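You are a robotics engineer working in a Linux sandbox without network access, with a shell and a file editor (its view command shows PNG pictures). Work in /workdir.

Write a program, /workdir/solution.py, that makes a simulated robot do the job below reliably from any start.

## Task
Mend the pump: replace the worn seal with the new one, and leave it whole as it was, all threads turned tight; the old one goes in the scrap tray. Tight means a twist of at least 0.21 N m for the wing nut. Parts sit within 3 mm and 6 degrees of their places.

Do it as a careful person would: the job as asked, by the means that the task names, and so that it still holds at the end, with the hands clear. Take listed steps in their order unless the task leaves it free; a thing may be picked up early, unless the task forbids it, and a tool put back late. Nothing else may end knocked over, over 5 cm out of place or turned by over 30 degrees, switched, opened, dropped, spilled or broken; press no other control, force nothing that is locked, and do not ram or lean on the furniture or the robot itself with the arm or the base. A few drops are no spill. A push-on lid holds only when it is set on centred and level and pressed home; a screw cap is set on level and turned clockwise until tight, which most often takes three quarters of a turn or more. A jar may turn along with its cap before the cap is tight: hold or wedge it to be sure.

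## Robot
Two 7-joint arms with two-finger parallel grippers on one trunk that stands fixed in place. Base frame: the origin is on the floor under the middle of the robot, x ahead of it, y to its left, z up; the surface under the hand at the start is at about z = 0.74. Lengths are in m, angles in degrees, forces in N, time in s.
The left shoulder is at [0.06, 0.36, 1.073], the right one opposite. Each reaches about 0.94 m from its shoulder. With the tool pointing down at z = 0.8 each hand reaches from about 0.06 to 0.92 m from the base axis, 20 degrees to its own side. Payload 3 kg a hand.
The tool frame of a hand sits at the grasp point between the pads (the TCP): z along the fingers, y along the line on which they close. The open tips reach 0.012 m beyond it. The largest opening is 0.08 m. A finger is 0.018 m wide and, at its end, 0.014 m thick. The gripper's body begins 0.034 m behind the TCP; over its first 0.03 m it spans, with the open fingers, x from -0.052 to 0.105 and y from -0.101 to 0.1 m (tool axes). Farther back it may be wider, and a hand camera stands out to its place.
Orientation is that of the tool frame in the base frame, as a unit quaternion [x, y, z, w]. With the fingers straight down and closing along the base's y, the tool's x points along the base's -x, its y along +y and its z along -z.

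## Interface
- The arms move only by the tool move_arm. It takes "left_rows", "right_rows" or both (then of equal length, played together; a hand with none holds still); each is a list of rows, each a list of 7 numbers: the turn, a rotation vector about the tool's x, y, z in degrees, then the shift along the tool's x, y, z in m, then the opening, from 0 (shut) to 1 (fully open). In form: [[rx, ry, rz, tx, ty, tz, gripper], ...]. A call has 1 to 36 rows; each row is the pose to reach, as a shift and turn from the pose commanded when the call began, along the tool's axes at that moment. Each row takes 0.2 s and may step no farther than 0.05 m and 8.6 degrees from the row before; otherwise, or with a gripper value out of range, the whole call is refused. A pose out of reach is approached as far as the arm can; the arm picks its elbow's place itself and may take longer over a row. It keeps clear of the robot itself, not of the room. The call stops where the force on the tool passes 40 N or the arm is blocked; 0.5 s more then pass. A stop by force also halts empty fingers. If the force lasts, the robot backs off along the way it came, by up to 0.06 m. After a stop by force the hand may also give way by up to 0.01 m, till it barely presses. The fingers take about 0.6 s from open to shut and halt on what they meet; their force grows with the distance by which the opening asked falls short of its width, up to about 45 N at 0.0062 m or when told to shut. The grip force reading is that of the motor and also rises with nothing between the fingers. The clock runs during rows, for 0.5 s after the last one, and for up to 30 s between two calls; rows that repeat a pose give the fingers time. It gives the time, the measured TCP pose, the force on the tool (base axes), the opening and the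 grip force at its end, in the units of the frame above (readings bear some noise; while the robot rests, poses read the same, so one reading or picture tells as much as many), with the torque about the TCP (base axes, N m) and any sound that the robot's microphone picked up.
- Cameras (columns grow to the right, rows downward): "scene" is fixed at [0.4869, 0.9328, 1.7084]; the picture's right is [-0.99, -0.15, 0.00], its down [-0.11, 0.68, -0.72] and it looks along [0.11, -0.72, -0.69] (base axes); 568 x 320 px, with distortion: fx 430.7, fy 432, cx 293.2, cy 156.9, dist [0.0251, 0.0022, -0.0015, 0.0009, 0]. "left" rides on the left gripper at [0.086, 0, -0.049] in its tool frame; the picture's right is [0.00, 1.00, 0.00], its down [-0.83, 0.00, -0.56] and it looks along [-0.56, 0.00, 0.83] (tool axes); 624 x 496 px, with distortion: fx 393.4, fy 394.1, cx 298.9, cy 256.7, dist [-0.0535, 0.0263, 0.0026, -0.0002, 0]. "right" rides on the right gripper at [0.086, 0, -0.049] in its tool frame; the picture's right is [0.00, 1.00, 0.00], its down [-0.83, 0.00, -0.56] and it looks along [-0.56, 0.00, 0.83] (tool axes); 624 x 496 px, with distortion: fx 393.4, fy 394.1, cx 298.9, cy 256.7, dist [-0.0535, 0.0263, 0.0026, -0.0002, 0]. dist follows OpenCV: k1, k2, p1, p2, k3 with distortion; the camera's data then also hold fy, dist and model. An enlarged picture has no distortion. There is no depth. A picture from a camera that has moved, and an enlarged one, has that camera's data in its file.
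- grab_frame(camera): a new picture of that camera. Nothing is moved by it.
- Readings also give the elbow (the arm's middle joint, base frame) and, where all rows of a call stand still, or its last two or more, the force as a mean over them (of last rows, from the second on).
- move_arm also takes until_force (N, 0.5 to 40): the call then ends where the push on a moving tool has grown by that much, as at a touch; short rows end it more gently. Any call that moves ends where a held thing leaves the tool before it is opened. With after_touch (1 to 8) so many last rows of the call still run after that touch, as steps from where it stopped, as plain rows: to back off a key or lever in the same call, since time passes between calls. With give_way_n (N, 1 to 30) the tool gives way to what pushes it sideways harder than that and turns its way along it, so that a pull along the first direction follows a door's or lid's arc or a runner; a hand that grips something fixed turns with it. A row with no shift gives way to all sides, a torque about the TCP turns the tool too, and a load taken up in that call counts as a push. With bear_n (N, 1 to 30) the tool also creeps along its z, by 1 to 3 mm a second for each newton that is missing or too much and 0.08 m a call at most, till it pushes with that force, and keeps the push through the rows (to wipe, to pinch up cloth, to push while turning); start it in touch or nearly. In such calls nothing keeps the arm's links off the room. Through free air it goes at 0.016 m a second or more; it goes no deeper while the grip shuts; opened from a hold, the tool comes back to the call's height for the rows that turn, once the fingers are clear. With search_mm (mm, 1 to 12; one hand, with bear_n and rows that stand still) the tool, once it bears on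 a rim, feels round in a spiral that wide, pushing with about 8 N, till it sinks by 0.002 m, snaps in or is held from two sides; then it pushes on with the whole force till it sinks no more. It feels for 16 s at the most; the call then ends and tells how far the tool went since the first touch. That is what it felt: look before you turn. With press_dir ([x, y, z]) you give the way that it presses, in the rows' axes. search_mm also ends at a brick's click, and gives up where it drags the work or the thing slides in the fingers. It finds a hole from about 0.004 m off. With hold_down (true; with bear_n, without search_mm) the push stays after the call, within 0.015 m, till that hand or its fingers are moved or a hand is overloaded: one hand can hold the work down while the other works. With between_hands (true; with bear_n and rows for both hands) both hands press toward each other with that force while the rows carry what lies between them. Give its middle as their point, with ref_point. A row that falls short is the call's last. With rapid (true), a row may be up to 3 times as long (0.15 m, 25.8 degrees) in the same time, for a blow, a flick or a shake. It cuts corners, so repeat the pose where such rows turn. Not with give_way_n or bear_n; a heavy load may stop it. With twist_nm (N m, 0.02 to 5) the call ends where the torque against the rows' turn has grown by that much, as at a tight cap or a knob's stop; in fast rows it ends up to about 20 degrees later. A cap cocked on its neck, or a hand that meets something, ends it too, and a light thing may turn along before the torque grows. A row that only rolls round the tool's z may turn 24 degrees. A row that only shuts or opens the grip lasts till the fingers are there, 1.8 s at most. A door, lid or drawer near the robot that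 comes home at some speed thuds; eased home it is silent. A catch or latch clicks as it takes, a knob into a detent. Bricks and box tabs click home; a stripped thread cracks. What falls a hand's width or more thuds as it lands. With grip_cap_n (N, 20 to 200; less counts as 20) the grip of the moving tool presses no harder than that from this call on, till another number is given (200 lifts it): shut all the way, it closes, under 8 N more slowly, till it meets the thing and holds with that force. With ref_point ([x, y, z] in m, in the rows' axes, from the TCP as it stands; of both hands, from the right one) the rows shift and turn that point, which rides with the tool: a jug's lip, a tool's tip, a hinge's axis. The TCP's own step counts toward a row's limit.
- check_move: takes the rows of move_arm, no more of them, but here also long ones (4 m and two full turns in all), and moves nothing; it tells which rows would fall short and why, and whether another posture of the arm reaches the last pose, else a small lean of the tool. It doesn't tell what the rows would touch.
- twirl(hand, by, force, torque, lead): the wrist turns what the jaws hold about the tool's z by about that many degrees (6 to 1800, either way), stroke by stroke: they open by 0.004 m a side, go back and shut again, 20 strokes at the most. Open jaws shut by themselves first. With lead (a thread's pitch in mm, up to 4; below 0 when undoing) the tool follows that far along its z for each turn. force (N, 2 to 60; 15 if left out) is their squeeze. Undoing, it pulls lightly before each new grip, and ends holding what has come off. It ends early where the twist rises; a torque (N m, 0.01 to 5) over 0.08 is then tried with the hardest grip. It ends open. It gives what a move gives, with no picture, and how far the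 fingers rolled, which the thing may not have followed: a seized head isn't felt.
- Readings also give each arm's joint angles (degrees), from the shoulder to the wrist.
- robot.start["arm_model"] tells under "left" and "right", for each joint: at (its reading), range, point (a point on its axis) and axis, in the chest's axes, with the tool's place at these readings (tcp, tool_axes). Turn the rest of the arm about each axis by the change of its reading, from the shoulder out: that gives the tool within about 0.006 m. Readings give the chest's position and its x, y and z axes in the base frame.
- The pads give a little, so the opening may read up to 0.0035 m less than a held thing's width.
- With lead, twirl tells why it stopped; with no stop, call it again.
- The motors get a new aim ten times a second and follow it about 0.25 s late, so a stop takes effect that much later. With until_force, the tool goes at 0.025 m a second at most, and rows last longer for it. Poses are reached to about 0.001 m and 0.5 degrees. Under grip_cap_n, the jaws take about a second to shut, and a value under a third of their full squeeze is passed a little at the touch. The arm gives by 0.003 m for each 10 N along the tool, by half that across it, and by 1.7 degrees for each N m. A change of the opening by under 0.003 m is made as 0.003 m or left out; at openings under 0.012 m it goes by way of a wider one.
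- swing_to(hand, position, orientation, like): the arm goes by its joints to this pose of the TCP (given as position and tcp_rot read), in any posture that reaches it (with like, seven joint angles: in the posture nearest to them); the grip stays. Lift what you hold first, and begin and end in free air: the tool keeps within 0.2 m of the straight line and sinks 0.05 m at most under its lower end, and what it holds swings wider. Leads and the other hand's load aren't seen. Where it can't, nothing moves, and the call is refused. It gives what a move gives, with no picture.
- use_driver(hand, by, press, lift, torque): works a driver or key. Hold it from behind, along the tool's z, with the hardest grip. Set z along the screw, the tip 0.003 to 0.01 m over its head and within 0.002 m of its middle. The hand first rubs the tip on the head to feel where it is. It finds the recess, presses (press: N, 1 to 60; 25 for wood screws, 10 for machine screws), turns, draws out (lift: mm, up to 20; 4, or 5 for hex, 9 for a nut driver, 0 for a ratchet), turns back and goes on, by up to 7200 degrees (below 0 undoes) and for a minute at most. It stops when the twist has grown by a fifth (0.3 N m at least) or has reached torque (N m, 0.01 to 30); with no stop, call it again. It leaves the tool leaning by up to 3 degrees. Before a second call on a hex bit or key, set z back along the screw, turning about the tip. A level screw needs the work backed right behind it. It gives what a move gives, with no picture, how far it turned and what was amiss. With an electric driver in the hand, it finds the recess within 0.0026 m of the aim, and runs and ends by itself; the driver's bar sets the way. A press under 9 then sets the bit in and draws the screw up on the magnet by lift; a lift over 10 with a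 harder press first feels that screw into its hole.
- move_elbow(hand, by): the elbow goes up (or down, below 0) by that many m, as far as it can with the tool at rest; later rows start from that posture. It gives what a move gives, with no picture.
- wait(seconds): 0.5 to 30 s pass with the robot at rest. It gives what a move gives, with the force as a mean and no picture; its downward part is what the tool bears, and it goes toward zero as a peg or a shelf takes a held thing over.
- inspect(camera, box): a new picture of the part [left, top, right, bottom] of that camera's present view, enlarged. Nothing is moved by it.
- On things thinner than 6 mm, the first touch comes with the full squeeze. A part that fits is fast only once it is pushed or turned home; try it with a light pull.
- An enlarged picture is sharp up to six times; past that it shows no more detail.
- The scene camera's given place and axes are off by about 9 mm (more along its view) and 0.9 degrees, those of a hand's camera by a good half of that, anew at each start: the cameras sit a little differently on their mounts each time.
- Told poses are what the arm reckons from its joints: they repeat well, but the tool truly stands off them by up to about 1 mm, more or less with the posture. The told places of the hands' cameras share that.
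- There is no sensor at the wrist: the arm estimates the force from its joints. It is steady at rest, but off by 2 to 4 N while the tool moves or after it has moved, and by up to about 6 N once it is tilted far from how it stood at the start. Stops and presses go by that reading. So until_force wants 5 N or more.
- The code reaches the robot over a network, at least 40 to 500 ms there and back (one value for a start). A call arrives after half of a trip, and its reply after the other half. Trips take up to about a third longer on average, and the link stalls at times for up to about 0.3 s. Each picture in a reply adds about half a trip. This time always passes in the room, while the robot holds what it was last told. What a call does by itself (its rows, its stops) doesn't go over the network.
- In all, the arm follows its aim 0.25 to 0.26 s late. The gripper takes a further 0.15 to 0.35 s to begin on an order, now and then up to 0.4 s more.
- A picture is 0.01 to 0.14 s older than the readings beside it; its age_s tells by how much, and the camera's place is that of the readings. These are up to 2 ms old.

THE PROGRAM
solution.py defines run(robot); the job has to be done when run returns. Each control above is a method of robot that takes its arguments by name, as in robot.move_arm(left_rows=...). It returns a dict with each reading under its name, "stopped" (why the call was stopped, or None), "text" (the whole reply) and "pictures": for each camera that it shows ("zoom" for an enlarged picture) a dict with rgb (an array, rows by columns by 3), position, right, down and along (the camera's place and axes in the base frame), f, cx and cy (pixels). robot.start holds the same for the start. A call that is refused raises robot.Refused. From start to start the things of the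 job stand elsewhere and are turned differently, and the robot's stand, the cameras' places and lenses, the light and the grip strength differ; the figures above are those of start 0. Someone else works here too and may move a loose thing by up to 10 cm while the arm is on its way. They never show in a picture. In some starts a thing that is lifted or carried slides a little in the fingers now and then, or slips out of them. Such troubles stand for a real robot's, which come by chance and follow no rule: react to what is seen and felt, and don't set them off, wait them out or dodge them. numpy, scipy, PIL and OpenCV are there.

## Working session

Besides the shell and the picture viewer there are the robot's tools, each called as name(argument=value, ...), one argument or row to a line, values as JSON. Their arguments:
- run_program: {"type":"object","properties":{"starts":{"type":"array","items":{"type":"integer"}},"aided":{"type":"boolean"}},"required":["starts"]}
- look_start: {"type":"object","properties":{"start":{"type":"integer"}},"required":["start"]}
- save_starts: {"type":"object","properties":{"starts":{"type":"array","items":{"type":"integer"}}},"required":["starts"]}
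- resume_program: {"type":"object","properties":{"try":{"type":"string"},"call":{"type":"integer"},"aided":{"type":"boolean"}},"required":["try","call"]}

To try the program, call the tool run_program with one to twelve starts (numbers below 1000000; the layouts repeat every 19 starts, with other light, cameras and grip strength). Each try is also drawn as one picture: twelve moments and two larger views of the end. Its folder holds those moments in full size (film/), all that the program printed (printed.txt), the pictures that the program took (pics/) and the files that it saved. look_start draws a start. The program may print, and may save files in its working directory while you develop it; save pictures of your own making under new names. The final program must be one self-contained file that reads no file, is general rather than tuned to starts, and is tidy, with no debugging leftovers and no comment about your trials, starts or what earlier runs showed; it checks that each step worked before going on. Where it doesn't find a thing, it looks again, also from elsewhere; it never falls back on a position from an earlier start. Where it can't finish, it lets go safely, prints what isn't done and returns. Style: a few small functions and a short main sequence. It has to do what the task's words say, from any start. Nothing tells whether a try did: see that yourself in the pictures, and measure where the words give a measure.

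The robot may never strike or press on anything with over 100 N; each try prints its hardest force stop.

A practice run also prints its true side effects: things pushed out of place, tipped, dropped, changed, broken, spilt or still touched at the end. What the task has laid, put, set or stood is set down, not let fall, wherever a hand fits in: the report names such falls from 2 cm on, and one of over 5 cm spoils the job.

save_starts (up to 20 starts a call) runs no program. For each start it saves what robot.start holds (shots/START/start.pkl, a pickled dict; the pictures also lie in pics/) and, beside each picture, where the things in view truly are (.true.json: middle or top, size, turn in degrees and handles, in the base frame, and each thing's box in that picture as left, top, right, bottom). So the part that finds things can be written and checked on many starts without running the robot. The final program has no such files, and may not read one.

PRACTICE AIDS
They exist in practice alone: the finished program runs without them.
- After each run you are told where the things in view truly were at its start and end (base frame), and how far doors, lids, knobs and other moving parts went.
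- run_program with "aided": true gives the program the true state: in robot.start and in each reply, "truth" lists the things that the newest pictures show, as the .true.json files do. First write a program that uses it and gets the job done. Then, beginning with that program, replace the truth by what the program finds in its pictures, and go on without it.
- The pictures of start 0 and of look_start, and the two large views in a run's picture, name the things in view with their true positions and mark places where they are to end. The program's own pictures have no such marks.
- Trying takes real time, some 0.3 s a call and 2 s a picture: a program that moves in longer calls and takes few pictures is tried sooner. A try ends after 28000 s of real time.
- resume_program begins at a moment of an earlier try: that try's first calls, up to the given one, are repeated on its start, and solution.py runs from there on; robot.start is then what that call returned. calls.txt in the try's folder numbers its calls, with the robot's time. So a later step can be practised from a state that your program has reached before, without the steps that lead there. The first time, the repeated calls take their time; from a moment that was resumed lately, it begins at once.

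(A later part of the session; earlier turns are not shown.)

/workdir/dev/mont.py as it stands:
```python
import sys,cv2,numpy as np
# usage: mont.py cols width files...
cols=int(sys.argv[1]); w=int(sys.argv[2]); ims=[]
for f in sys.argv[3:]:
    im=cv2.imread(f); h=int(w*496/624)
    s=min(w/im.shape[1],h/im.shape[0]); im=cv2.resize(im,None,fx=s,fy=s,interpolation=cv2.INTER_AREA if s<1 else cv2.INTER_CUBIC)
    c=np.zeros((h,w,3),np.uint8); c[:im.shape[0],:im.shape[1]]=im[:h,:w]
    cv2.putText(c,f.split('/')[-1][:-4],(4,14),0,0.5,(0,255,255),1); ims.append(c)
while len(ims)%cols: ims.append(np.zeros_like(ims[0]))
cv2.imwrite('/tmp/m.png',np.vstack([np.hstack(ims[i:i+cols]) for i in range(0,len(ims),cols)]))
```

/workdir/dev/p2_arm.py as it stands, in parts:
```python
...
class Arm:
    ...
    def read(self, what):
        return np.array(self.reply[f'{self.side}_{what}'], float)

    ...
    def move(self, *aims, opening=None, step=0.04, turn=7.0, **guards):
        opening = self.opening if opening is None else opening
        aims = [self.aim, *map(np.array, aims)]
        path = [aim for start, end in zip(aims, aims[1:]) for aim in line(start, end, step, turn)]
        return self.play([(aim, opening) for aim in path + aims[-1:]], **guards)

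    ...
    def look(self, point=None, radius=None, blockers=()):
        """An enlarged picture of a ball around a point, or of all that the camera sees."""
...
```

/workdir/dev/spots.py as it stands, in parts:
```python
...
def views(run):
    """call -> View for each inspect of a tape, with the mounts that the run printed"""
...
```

View /tmp/m.png

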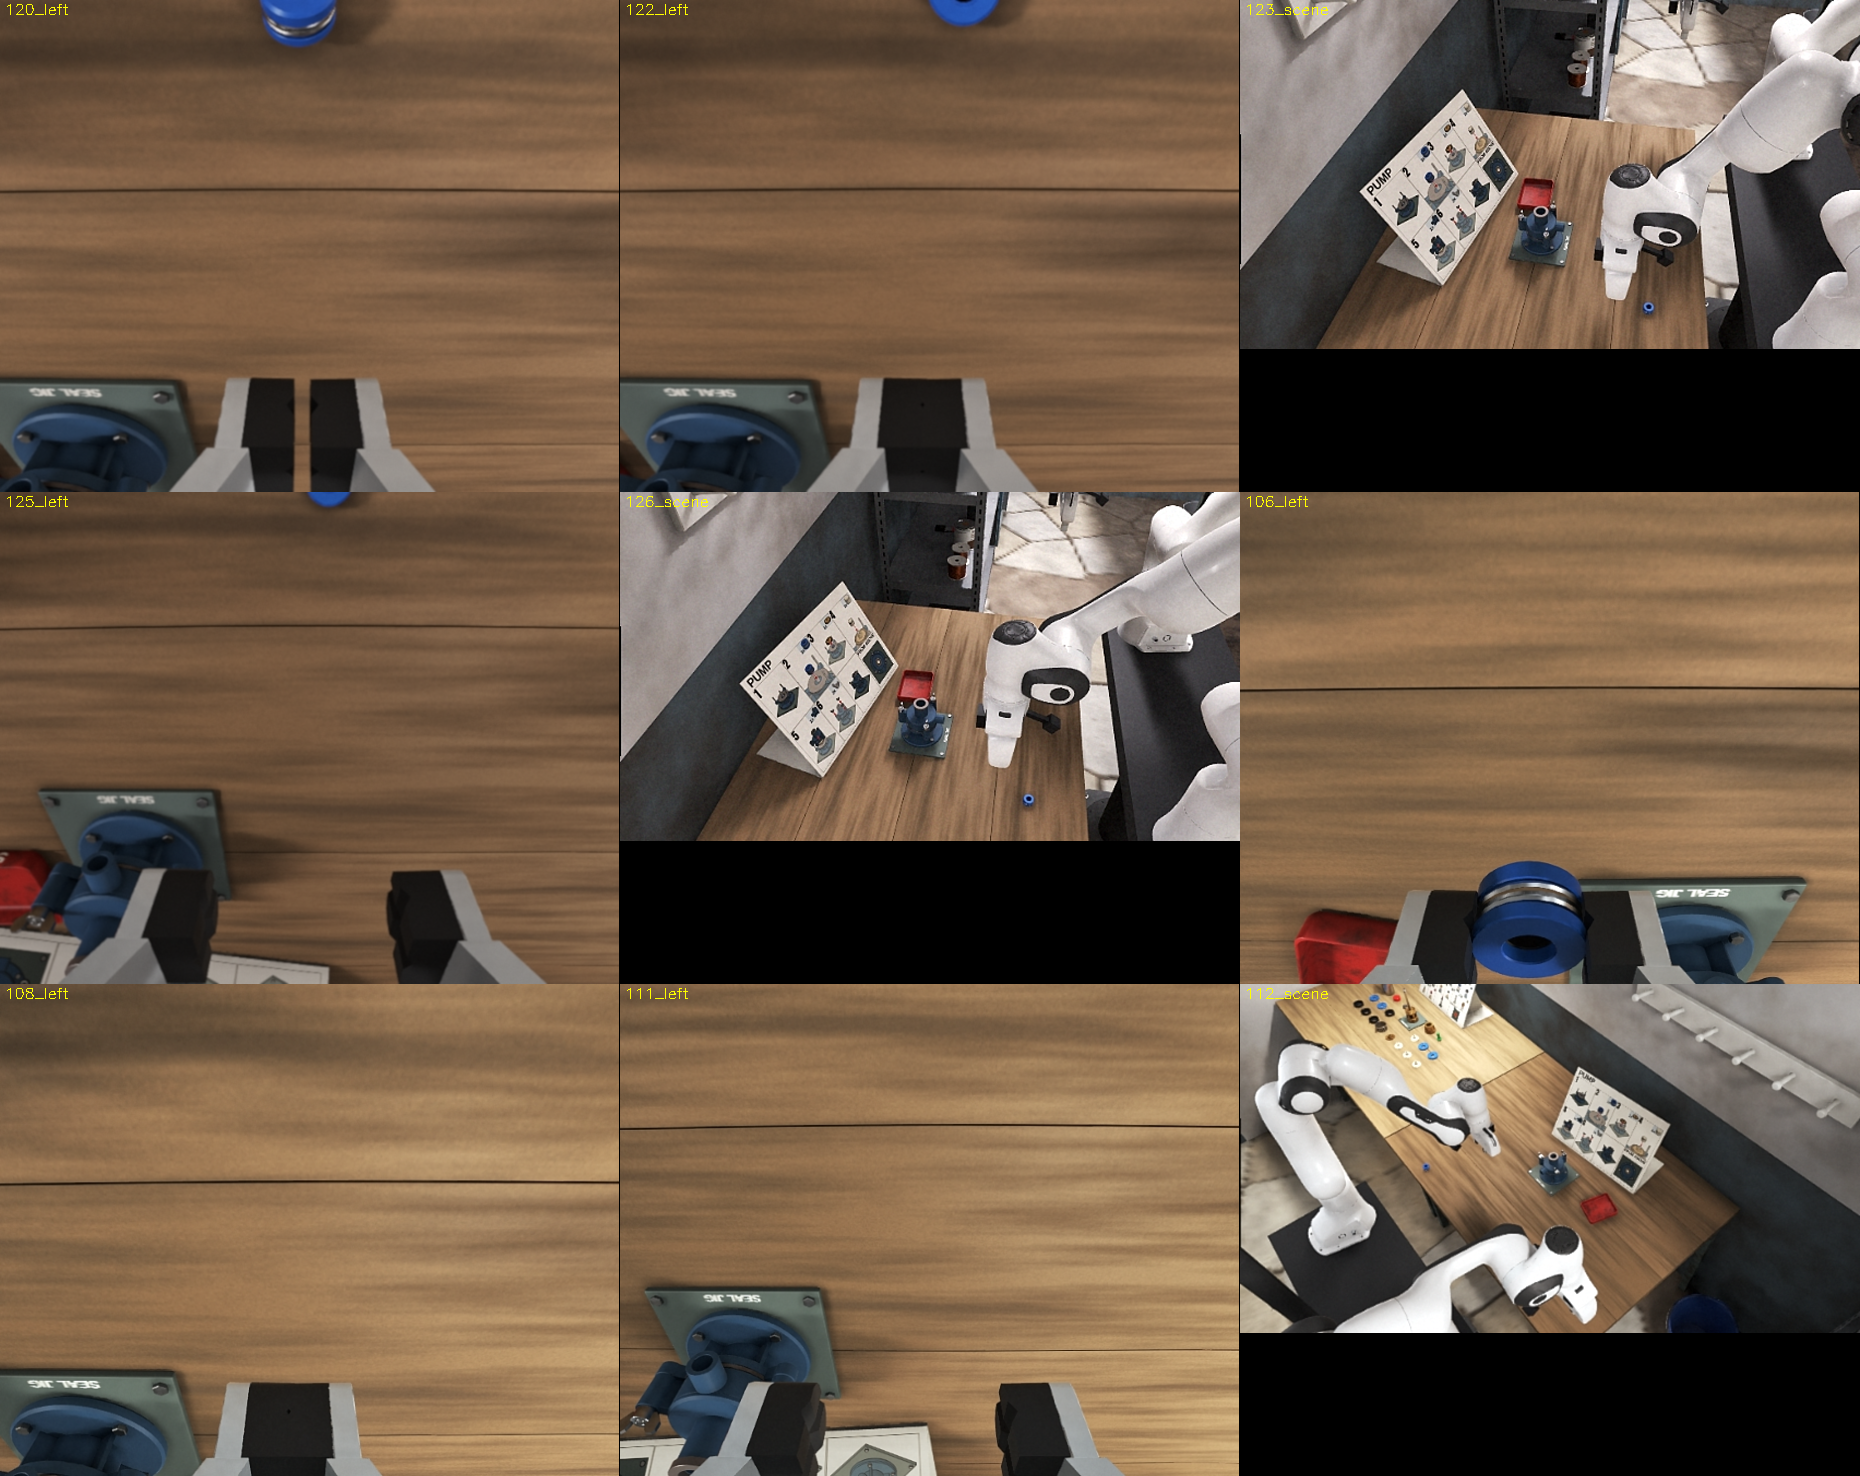

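```bash
cd /workdir/dev
cat > t5.py <<'EOF'
exec(open('/workdir/dev/spots.py').read())
V = views('030_start0')
for i in (3, 7, 169, 174, 178):
    v = V[i]; g = cv2.GaussianBlur(v.log, (0, 0), 1.0)
    e = sum(cv2.cornerMinEigenVal(np.ascontiguousarray(g[..., c]), 7) for c in range(3)); e = np.sqrt(np.maximum(e, 0))
    print(i, np.quantile(e, [.5, .8, .9, .99]))
    im = (np.exp(v.log) - 12).clip(0, 255).astype(np.uint8)[:, :, ::-1].copy()
    im[e > .04] = (0, 255, 255); im[e > .08] = (0, 255, 0); im[e > .16] = (0, 0, 255)
    cv2.imwrite('/tmp/rp/b%03d.png' % i, im)
EOF
rm -f /tmp/rp/*; python3 t5.py; ls ../runs/0{08,09,10,11}*/pics | head -60 | tr '\n' ' '; python3 mont.py 3 620 /tmp/rp/b*.png; grep -l check_move ../runs/*/calls.txt
```

```text
3 [0.0108 0.0161 0.0351 0.2447]
7 [0.0114 0.0239 0.0614 0.2686]
169 [0.0115 0.0155 0.021  0.1645]
174 [0.0117 0.0163 0.0234 0.1386]
178 [0.0116 0.0167 0.0278 0.1834]
../runs/008_start0/pics: 109_zoom.json 109_zoom.png 122_left.json 122_left.png 130_zoom.json 130_zoom.png 132_zoom.json 132_zoom.png 142_left.json 142_left.png 149_zoom.json 149_zoom.png 151_zoom.json 151_zoom.png 152_left.json 152_left.png  ../runs/009_start0/pics: 161_right.json 161_right.png 162_right.json 162_right.png 163_zoom.json 163_zoom.png 165_right.json 165_right.png 166_zoom.json 166_zoom.png  ../runs/010_start0/pics: 163_right.json 163_right.png 164_scene.json 164_scene.png 168_right.json 168_right.png 178_right.json 178_right.png 186_right.json 186_right.png 198_left.json 198_left.png 201_left.json 201_left.png  ../runs/011_start0/pics: 145_right.json 145_right.png 150_right.json 150_right.png 162_right.json 162_right.png 
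```

View /tmp/m.png

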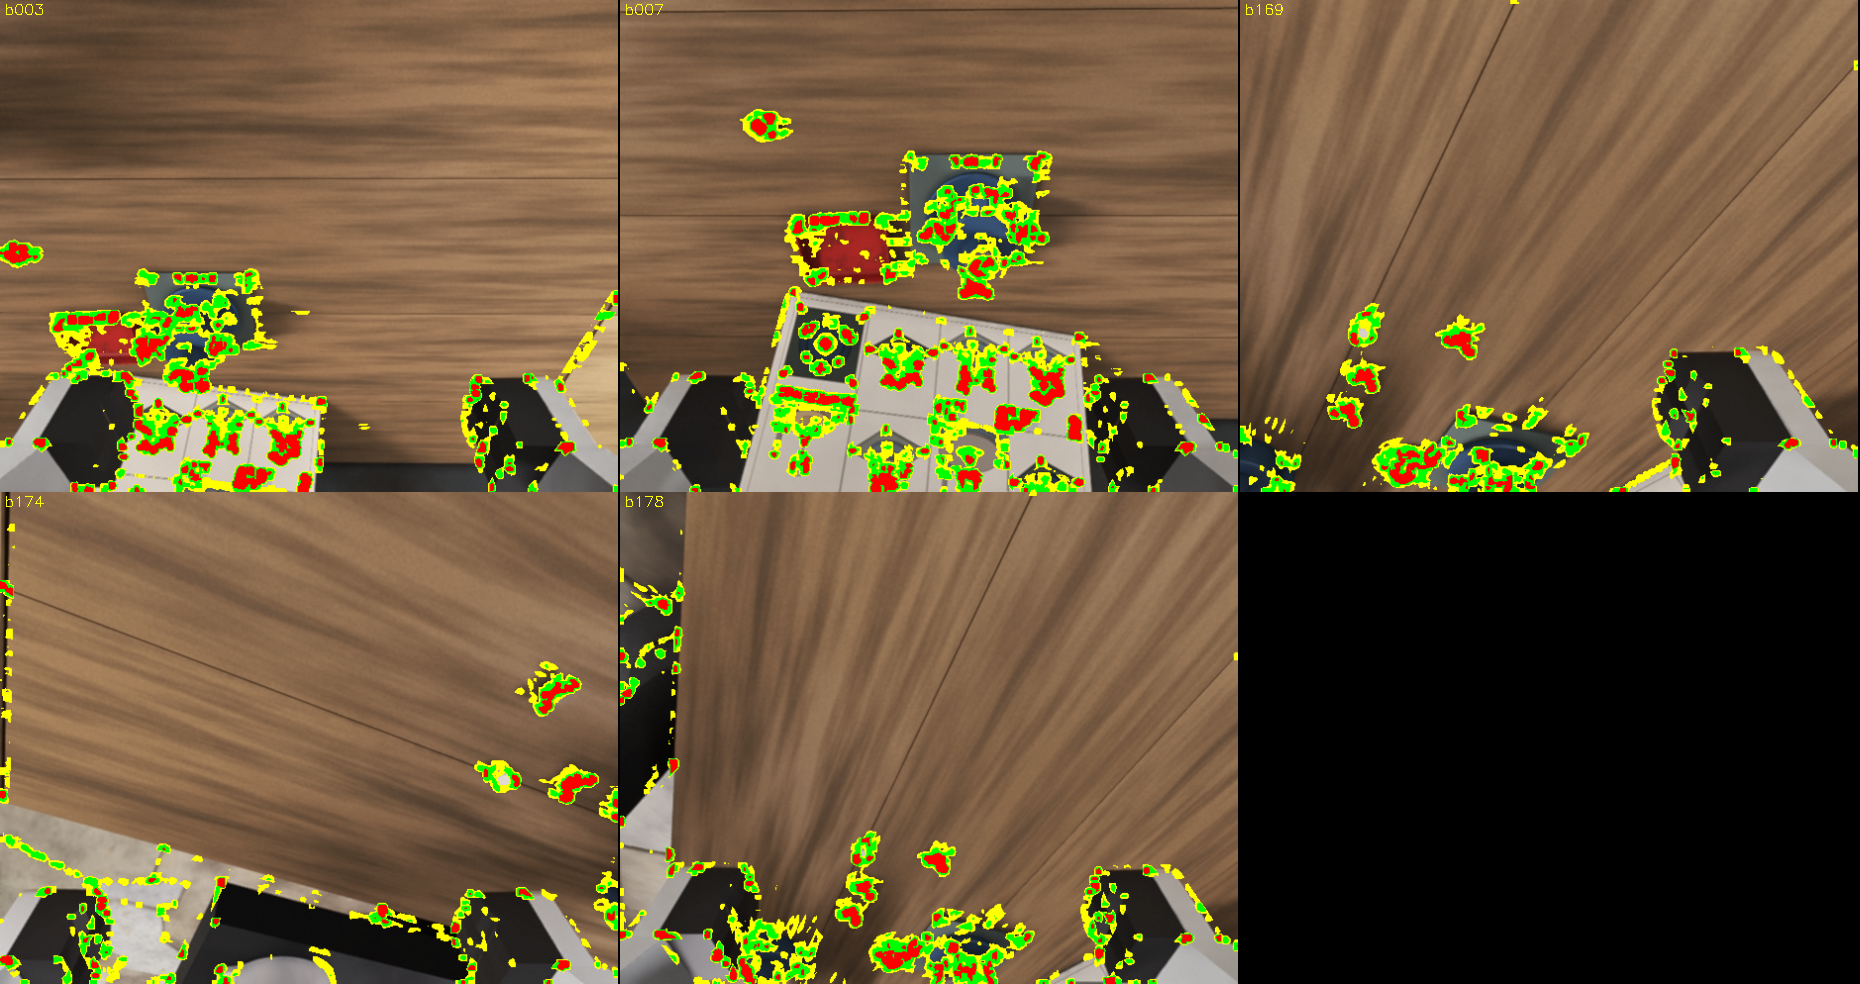

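```bash
cd /workdir/dev; cat > x3.py <<'EOF'

def run(robot):
    a = Arm(robot, 'left')
    print({k: v for k, v in robot.check_move(left_rows=[[0,0,0,0.05,0,0.1,1],[0,30,0,0.05,0,0.2,1]]).items() if k != 'pictures'})
    print({k: v for k, v in robot.check_move(left_rows=[[0,0,0,0.05,0,0.1,1],[0,0,0,-0.5,0,0.2,1],[0,0,200,0,0,0.2,1]]).items() if k != 'pictures'})
    a.move([.62, .11, 1.02, 0, -25, 0]); a.look(np.array([.88, .12, .87]), .2)
    a.move([.53, -.064, .80, 0, 0, 0]); a.look(np.array([.571, -.064, .747]), .02)
    a.move([.571, -.064, .78, 0, -25, 0]); a.look(np.array([.571, -.064, .747]), .02)
EOF
cat p1_vision.py p2_arm.py x3.py > ../solution.py
```

```text
(no output)
```

run_program(
  starts=[0],
  aided=true,
)

```text
start 0: the program ran to its end; ended at 9 s after 8 calls; force stops 0; side effects: none; picture: runs/032_start0/film.png
truly, at the start (base frame, m): new seal middle [0.571, -0.064, 0.747], turned 117.0 degrees; three eared casing middle [0.676, 0.16, 0.823], turned -90.0 degrees; impeller retainer middle [0.675, 0.16, 0.828], turned -90.0 degrees; wing nut middle [0.726, 0.16, 0.826], turned -90.0 degrees; wing nut middle [0.653, 0.206, 0.826], turned -90.0 degrees; wing nut middle [0.653, 0.114, 0.826], turned -90.0 degrees; scrap top [0.723, 0.007, 0.744], turned -88.0 degrees; scrap tray middle [0.723, 0.007, 0.751], turned -88.0 degrees; leaflet middle [0.931, 0.111, 0.873], turned -102.0 degrees
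truly, at the end (base frame, m): new seal middle [0.571, -0.064, 0.747], turned 117.0 degrees; three eared casing middle [0.676, 0.16, 0.823], turned -90.0 degrees; impeller retainer middle [0.675, 0.16, 0.828], turned -90.0 degrees; wing nut middle [0.726, 0.16, 0.826], turned -90.0 degrees; wing nut middle [0.653, 0.206, 0.826], turned -90.0 degrees; wing nut middle [0.653, 0.114, 0.826], turned -90.0 degrees; scrap top [0.723, 0.007, 0.744], turned -88.0 degrees; scrap tray middle [0.723, 0.007, 0.751], turned -88.0 degrees; leaflet middle [0.931, 0.111, 0.873], turned -102.0 degrees
eller retainer', 'centre': [0.675, 0.16, 0.828], 'size': [0.018, 0.018, 0.013], 'yaw': -90.0, 'tilt': 0, 'foot_top_z': [0.822, 0.835]}, {'name': 'wing nut', 'centre': [0.726, 0.16, 0.826], 'size': [0.029, 0.012, 0.017], 'yaw': -90.0, 'tilt': 0, 'foot_top_z': [0.818, 0.835]}, {'name': 'wing nut', 'centre': [0.653, 0.206, 0.826], 'size': [0.029, 0.012, 0.017], 'yaw': -90.0, 'tilt': 0, 'foot_top_z': [0.818, 0.835]}, {'name': 'wing nut', 'centre': [0.653, 0.114, 0.826], 'size': [0.029, 0.012, 0.017], 'yaw': -90.0, 'tilt': 0, 'foot_top_z': [0.818, 0.835]}, {'name': 'scrap', 'top': [0.723, 0.007, 0.744], 'size': [0.104, 0.084], 'yaw': -88.0}, {'name': 'scrap tray', 'centre': [0.723, 0.007, 0.751], 'size': [0.11, 0.09, 0.022], 'yaw': -88.0, 'tilt': 0, 'foot_top_z': [0.74, 0.762]}, {'name': 'leaflet', 'centre': [0.931, 0.111, 0.873], 'size': [0.42, 0.193, 0.265], 'yaw': -102.0, 'tilt': 0, 'foot_top_z': [0.74, 1.005]}]}
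{'stopped': None, 'text': 'left hand would fall short: row 2, 3 (row 2: the arm is stretched; short by 0.196 m and 0.0 degrees; another posture of the arm reaches the last pose)', 'left hand would fall short': 'row 2, 3 (row 2: the arm is stretched; short by 0.196 m and 0.0 degrees; another posture of the arm reaches the last pose)', 'truth': [{'name': 'new seal', 'centre': [0.571, -0.064, 0.747], 'size': [0.024, 0.024, 0.014], 'yaw': 117.0, 'tilt': 0, 'foot_top_z': [0.74, 0.754]}, {'name': 'three eared casing', 'centre': [0.676, 0.16, 0.823], 'size': [0.108, 0.118, 0.062], 'yaw': -90.0, 'tilt': 0, 'foot_top_z': [0.792, 0.854]}, {'name': 'impeller retainer', 'centre': [0.675, 0.16, 0.828], 'size': [0.018, 0.018, 0.013], 'yaw': -90.0, 'tilt': 0, 'foot_top_z': [0.822, 0.835]}, {'name': 'wing nut', 'centre': [0.726, 0.16, 0.826], 'size': [0.029, 0.012, 0.017], 'yaw': -90.0, 'tilt': 0, 'foot_top_z': [0.818, 0.835]}, {'name': 'wing nut', 'centre': [0.653, 0.206, 0.826], 'size': [0.029, 0.012, 0.017], 'yaw': -90.0, 'tilt': 0, 'foot_top_z': [0.818, 0.835]}, {'name': 'wing nut', 'centre': [0.653, 0.114, 0.826], 'size': [0.029, 0.012, 0.017], 'yaw': -90.0, 'tilt': 0, 'foot_top_z': [0.818, 0.835]}, {'name': 'scrap', 'top': [0.723, 0.007, 0.744], 'size': [0.104, 0.084], 'yaw': -88.0}, {'name': 'scrap tray', 'centre': [0.723, 0.007, 0.751], 'size': [0.11, 0.09, 0.022], 'yaw': -88.0, 'tilt': 0, 'foot_top_z': [0.74, 0.762]}, {'name': 'leaflet', 'centre': [0.931, 0.111, 0.873], 'size': [0.42, 0.193, 0.265], 'yaw': -102.0, 'tilt': 0, 'foot_top_z': [0.74, 1.005]}]}
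```

```bash
cd /workdir; python3 dev/mont.py 3 620 runs/032_start0/pics/*zoom.png runs/009_start0/pics/163_zoom.png runs/009_start0/pics/166_zoom.png runs/011_start0/pics/162_right.png
```

```text
(no output)
```

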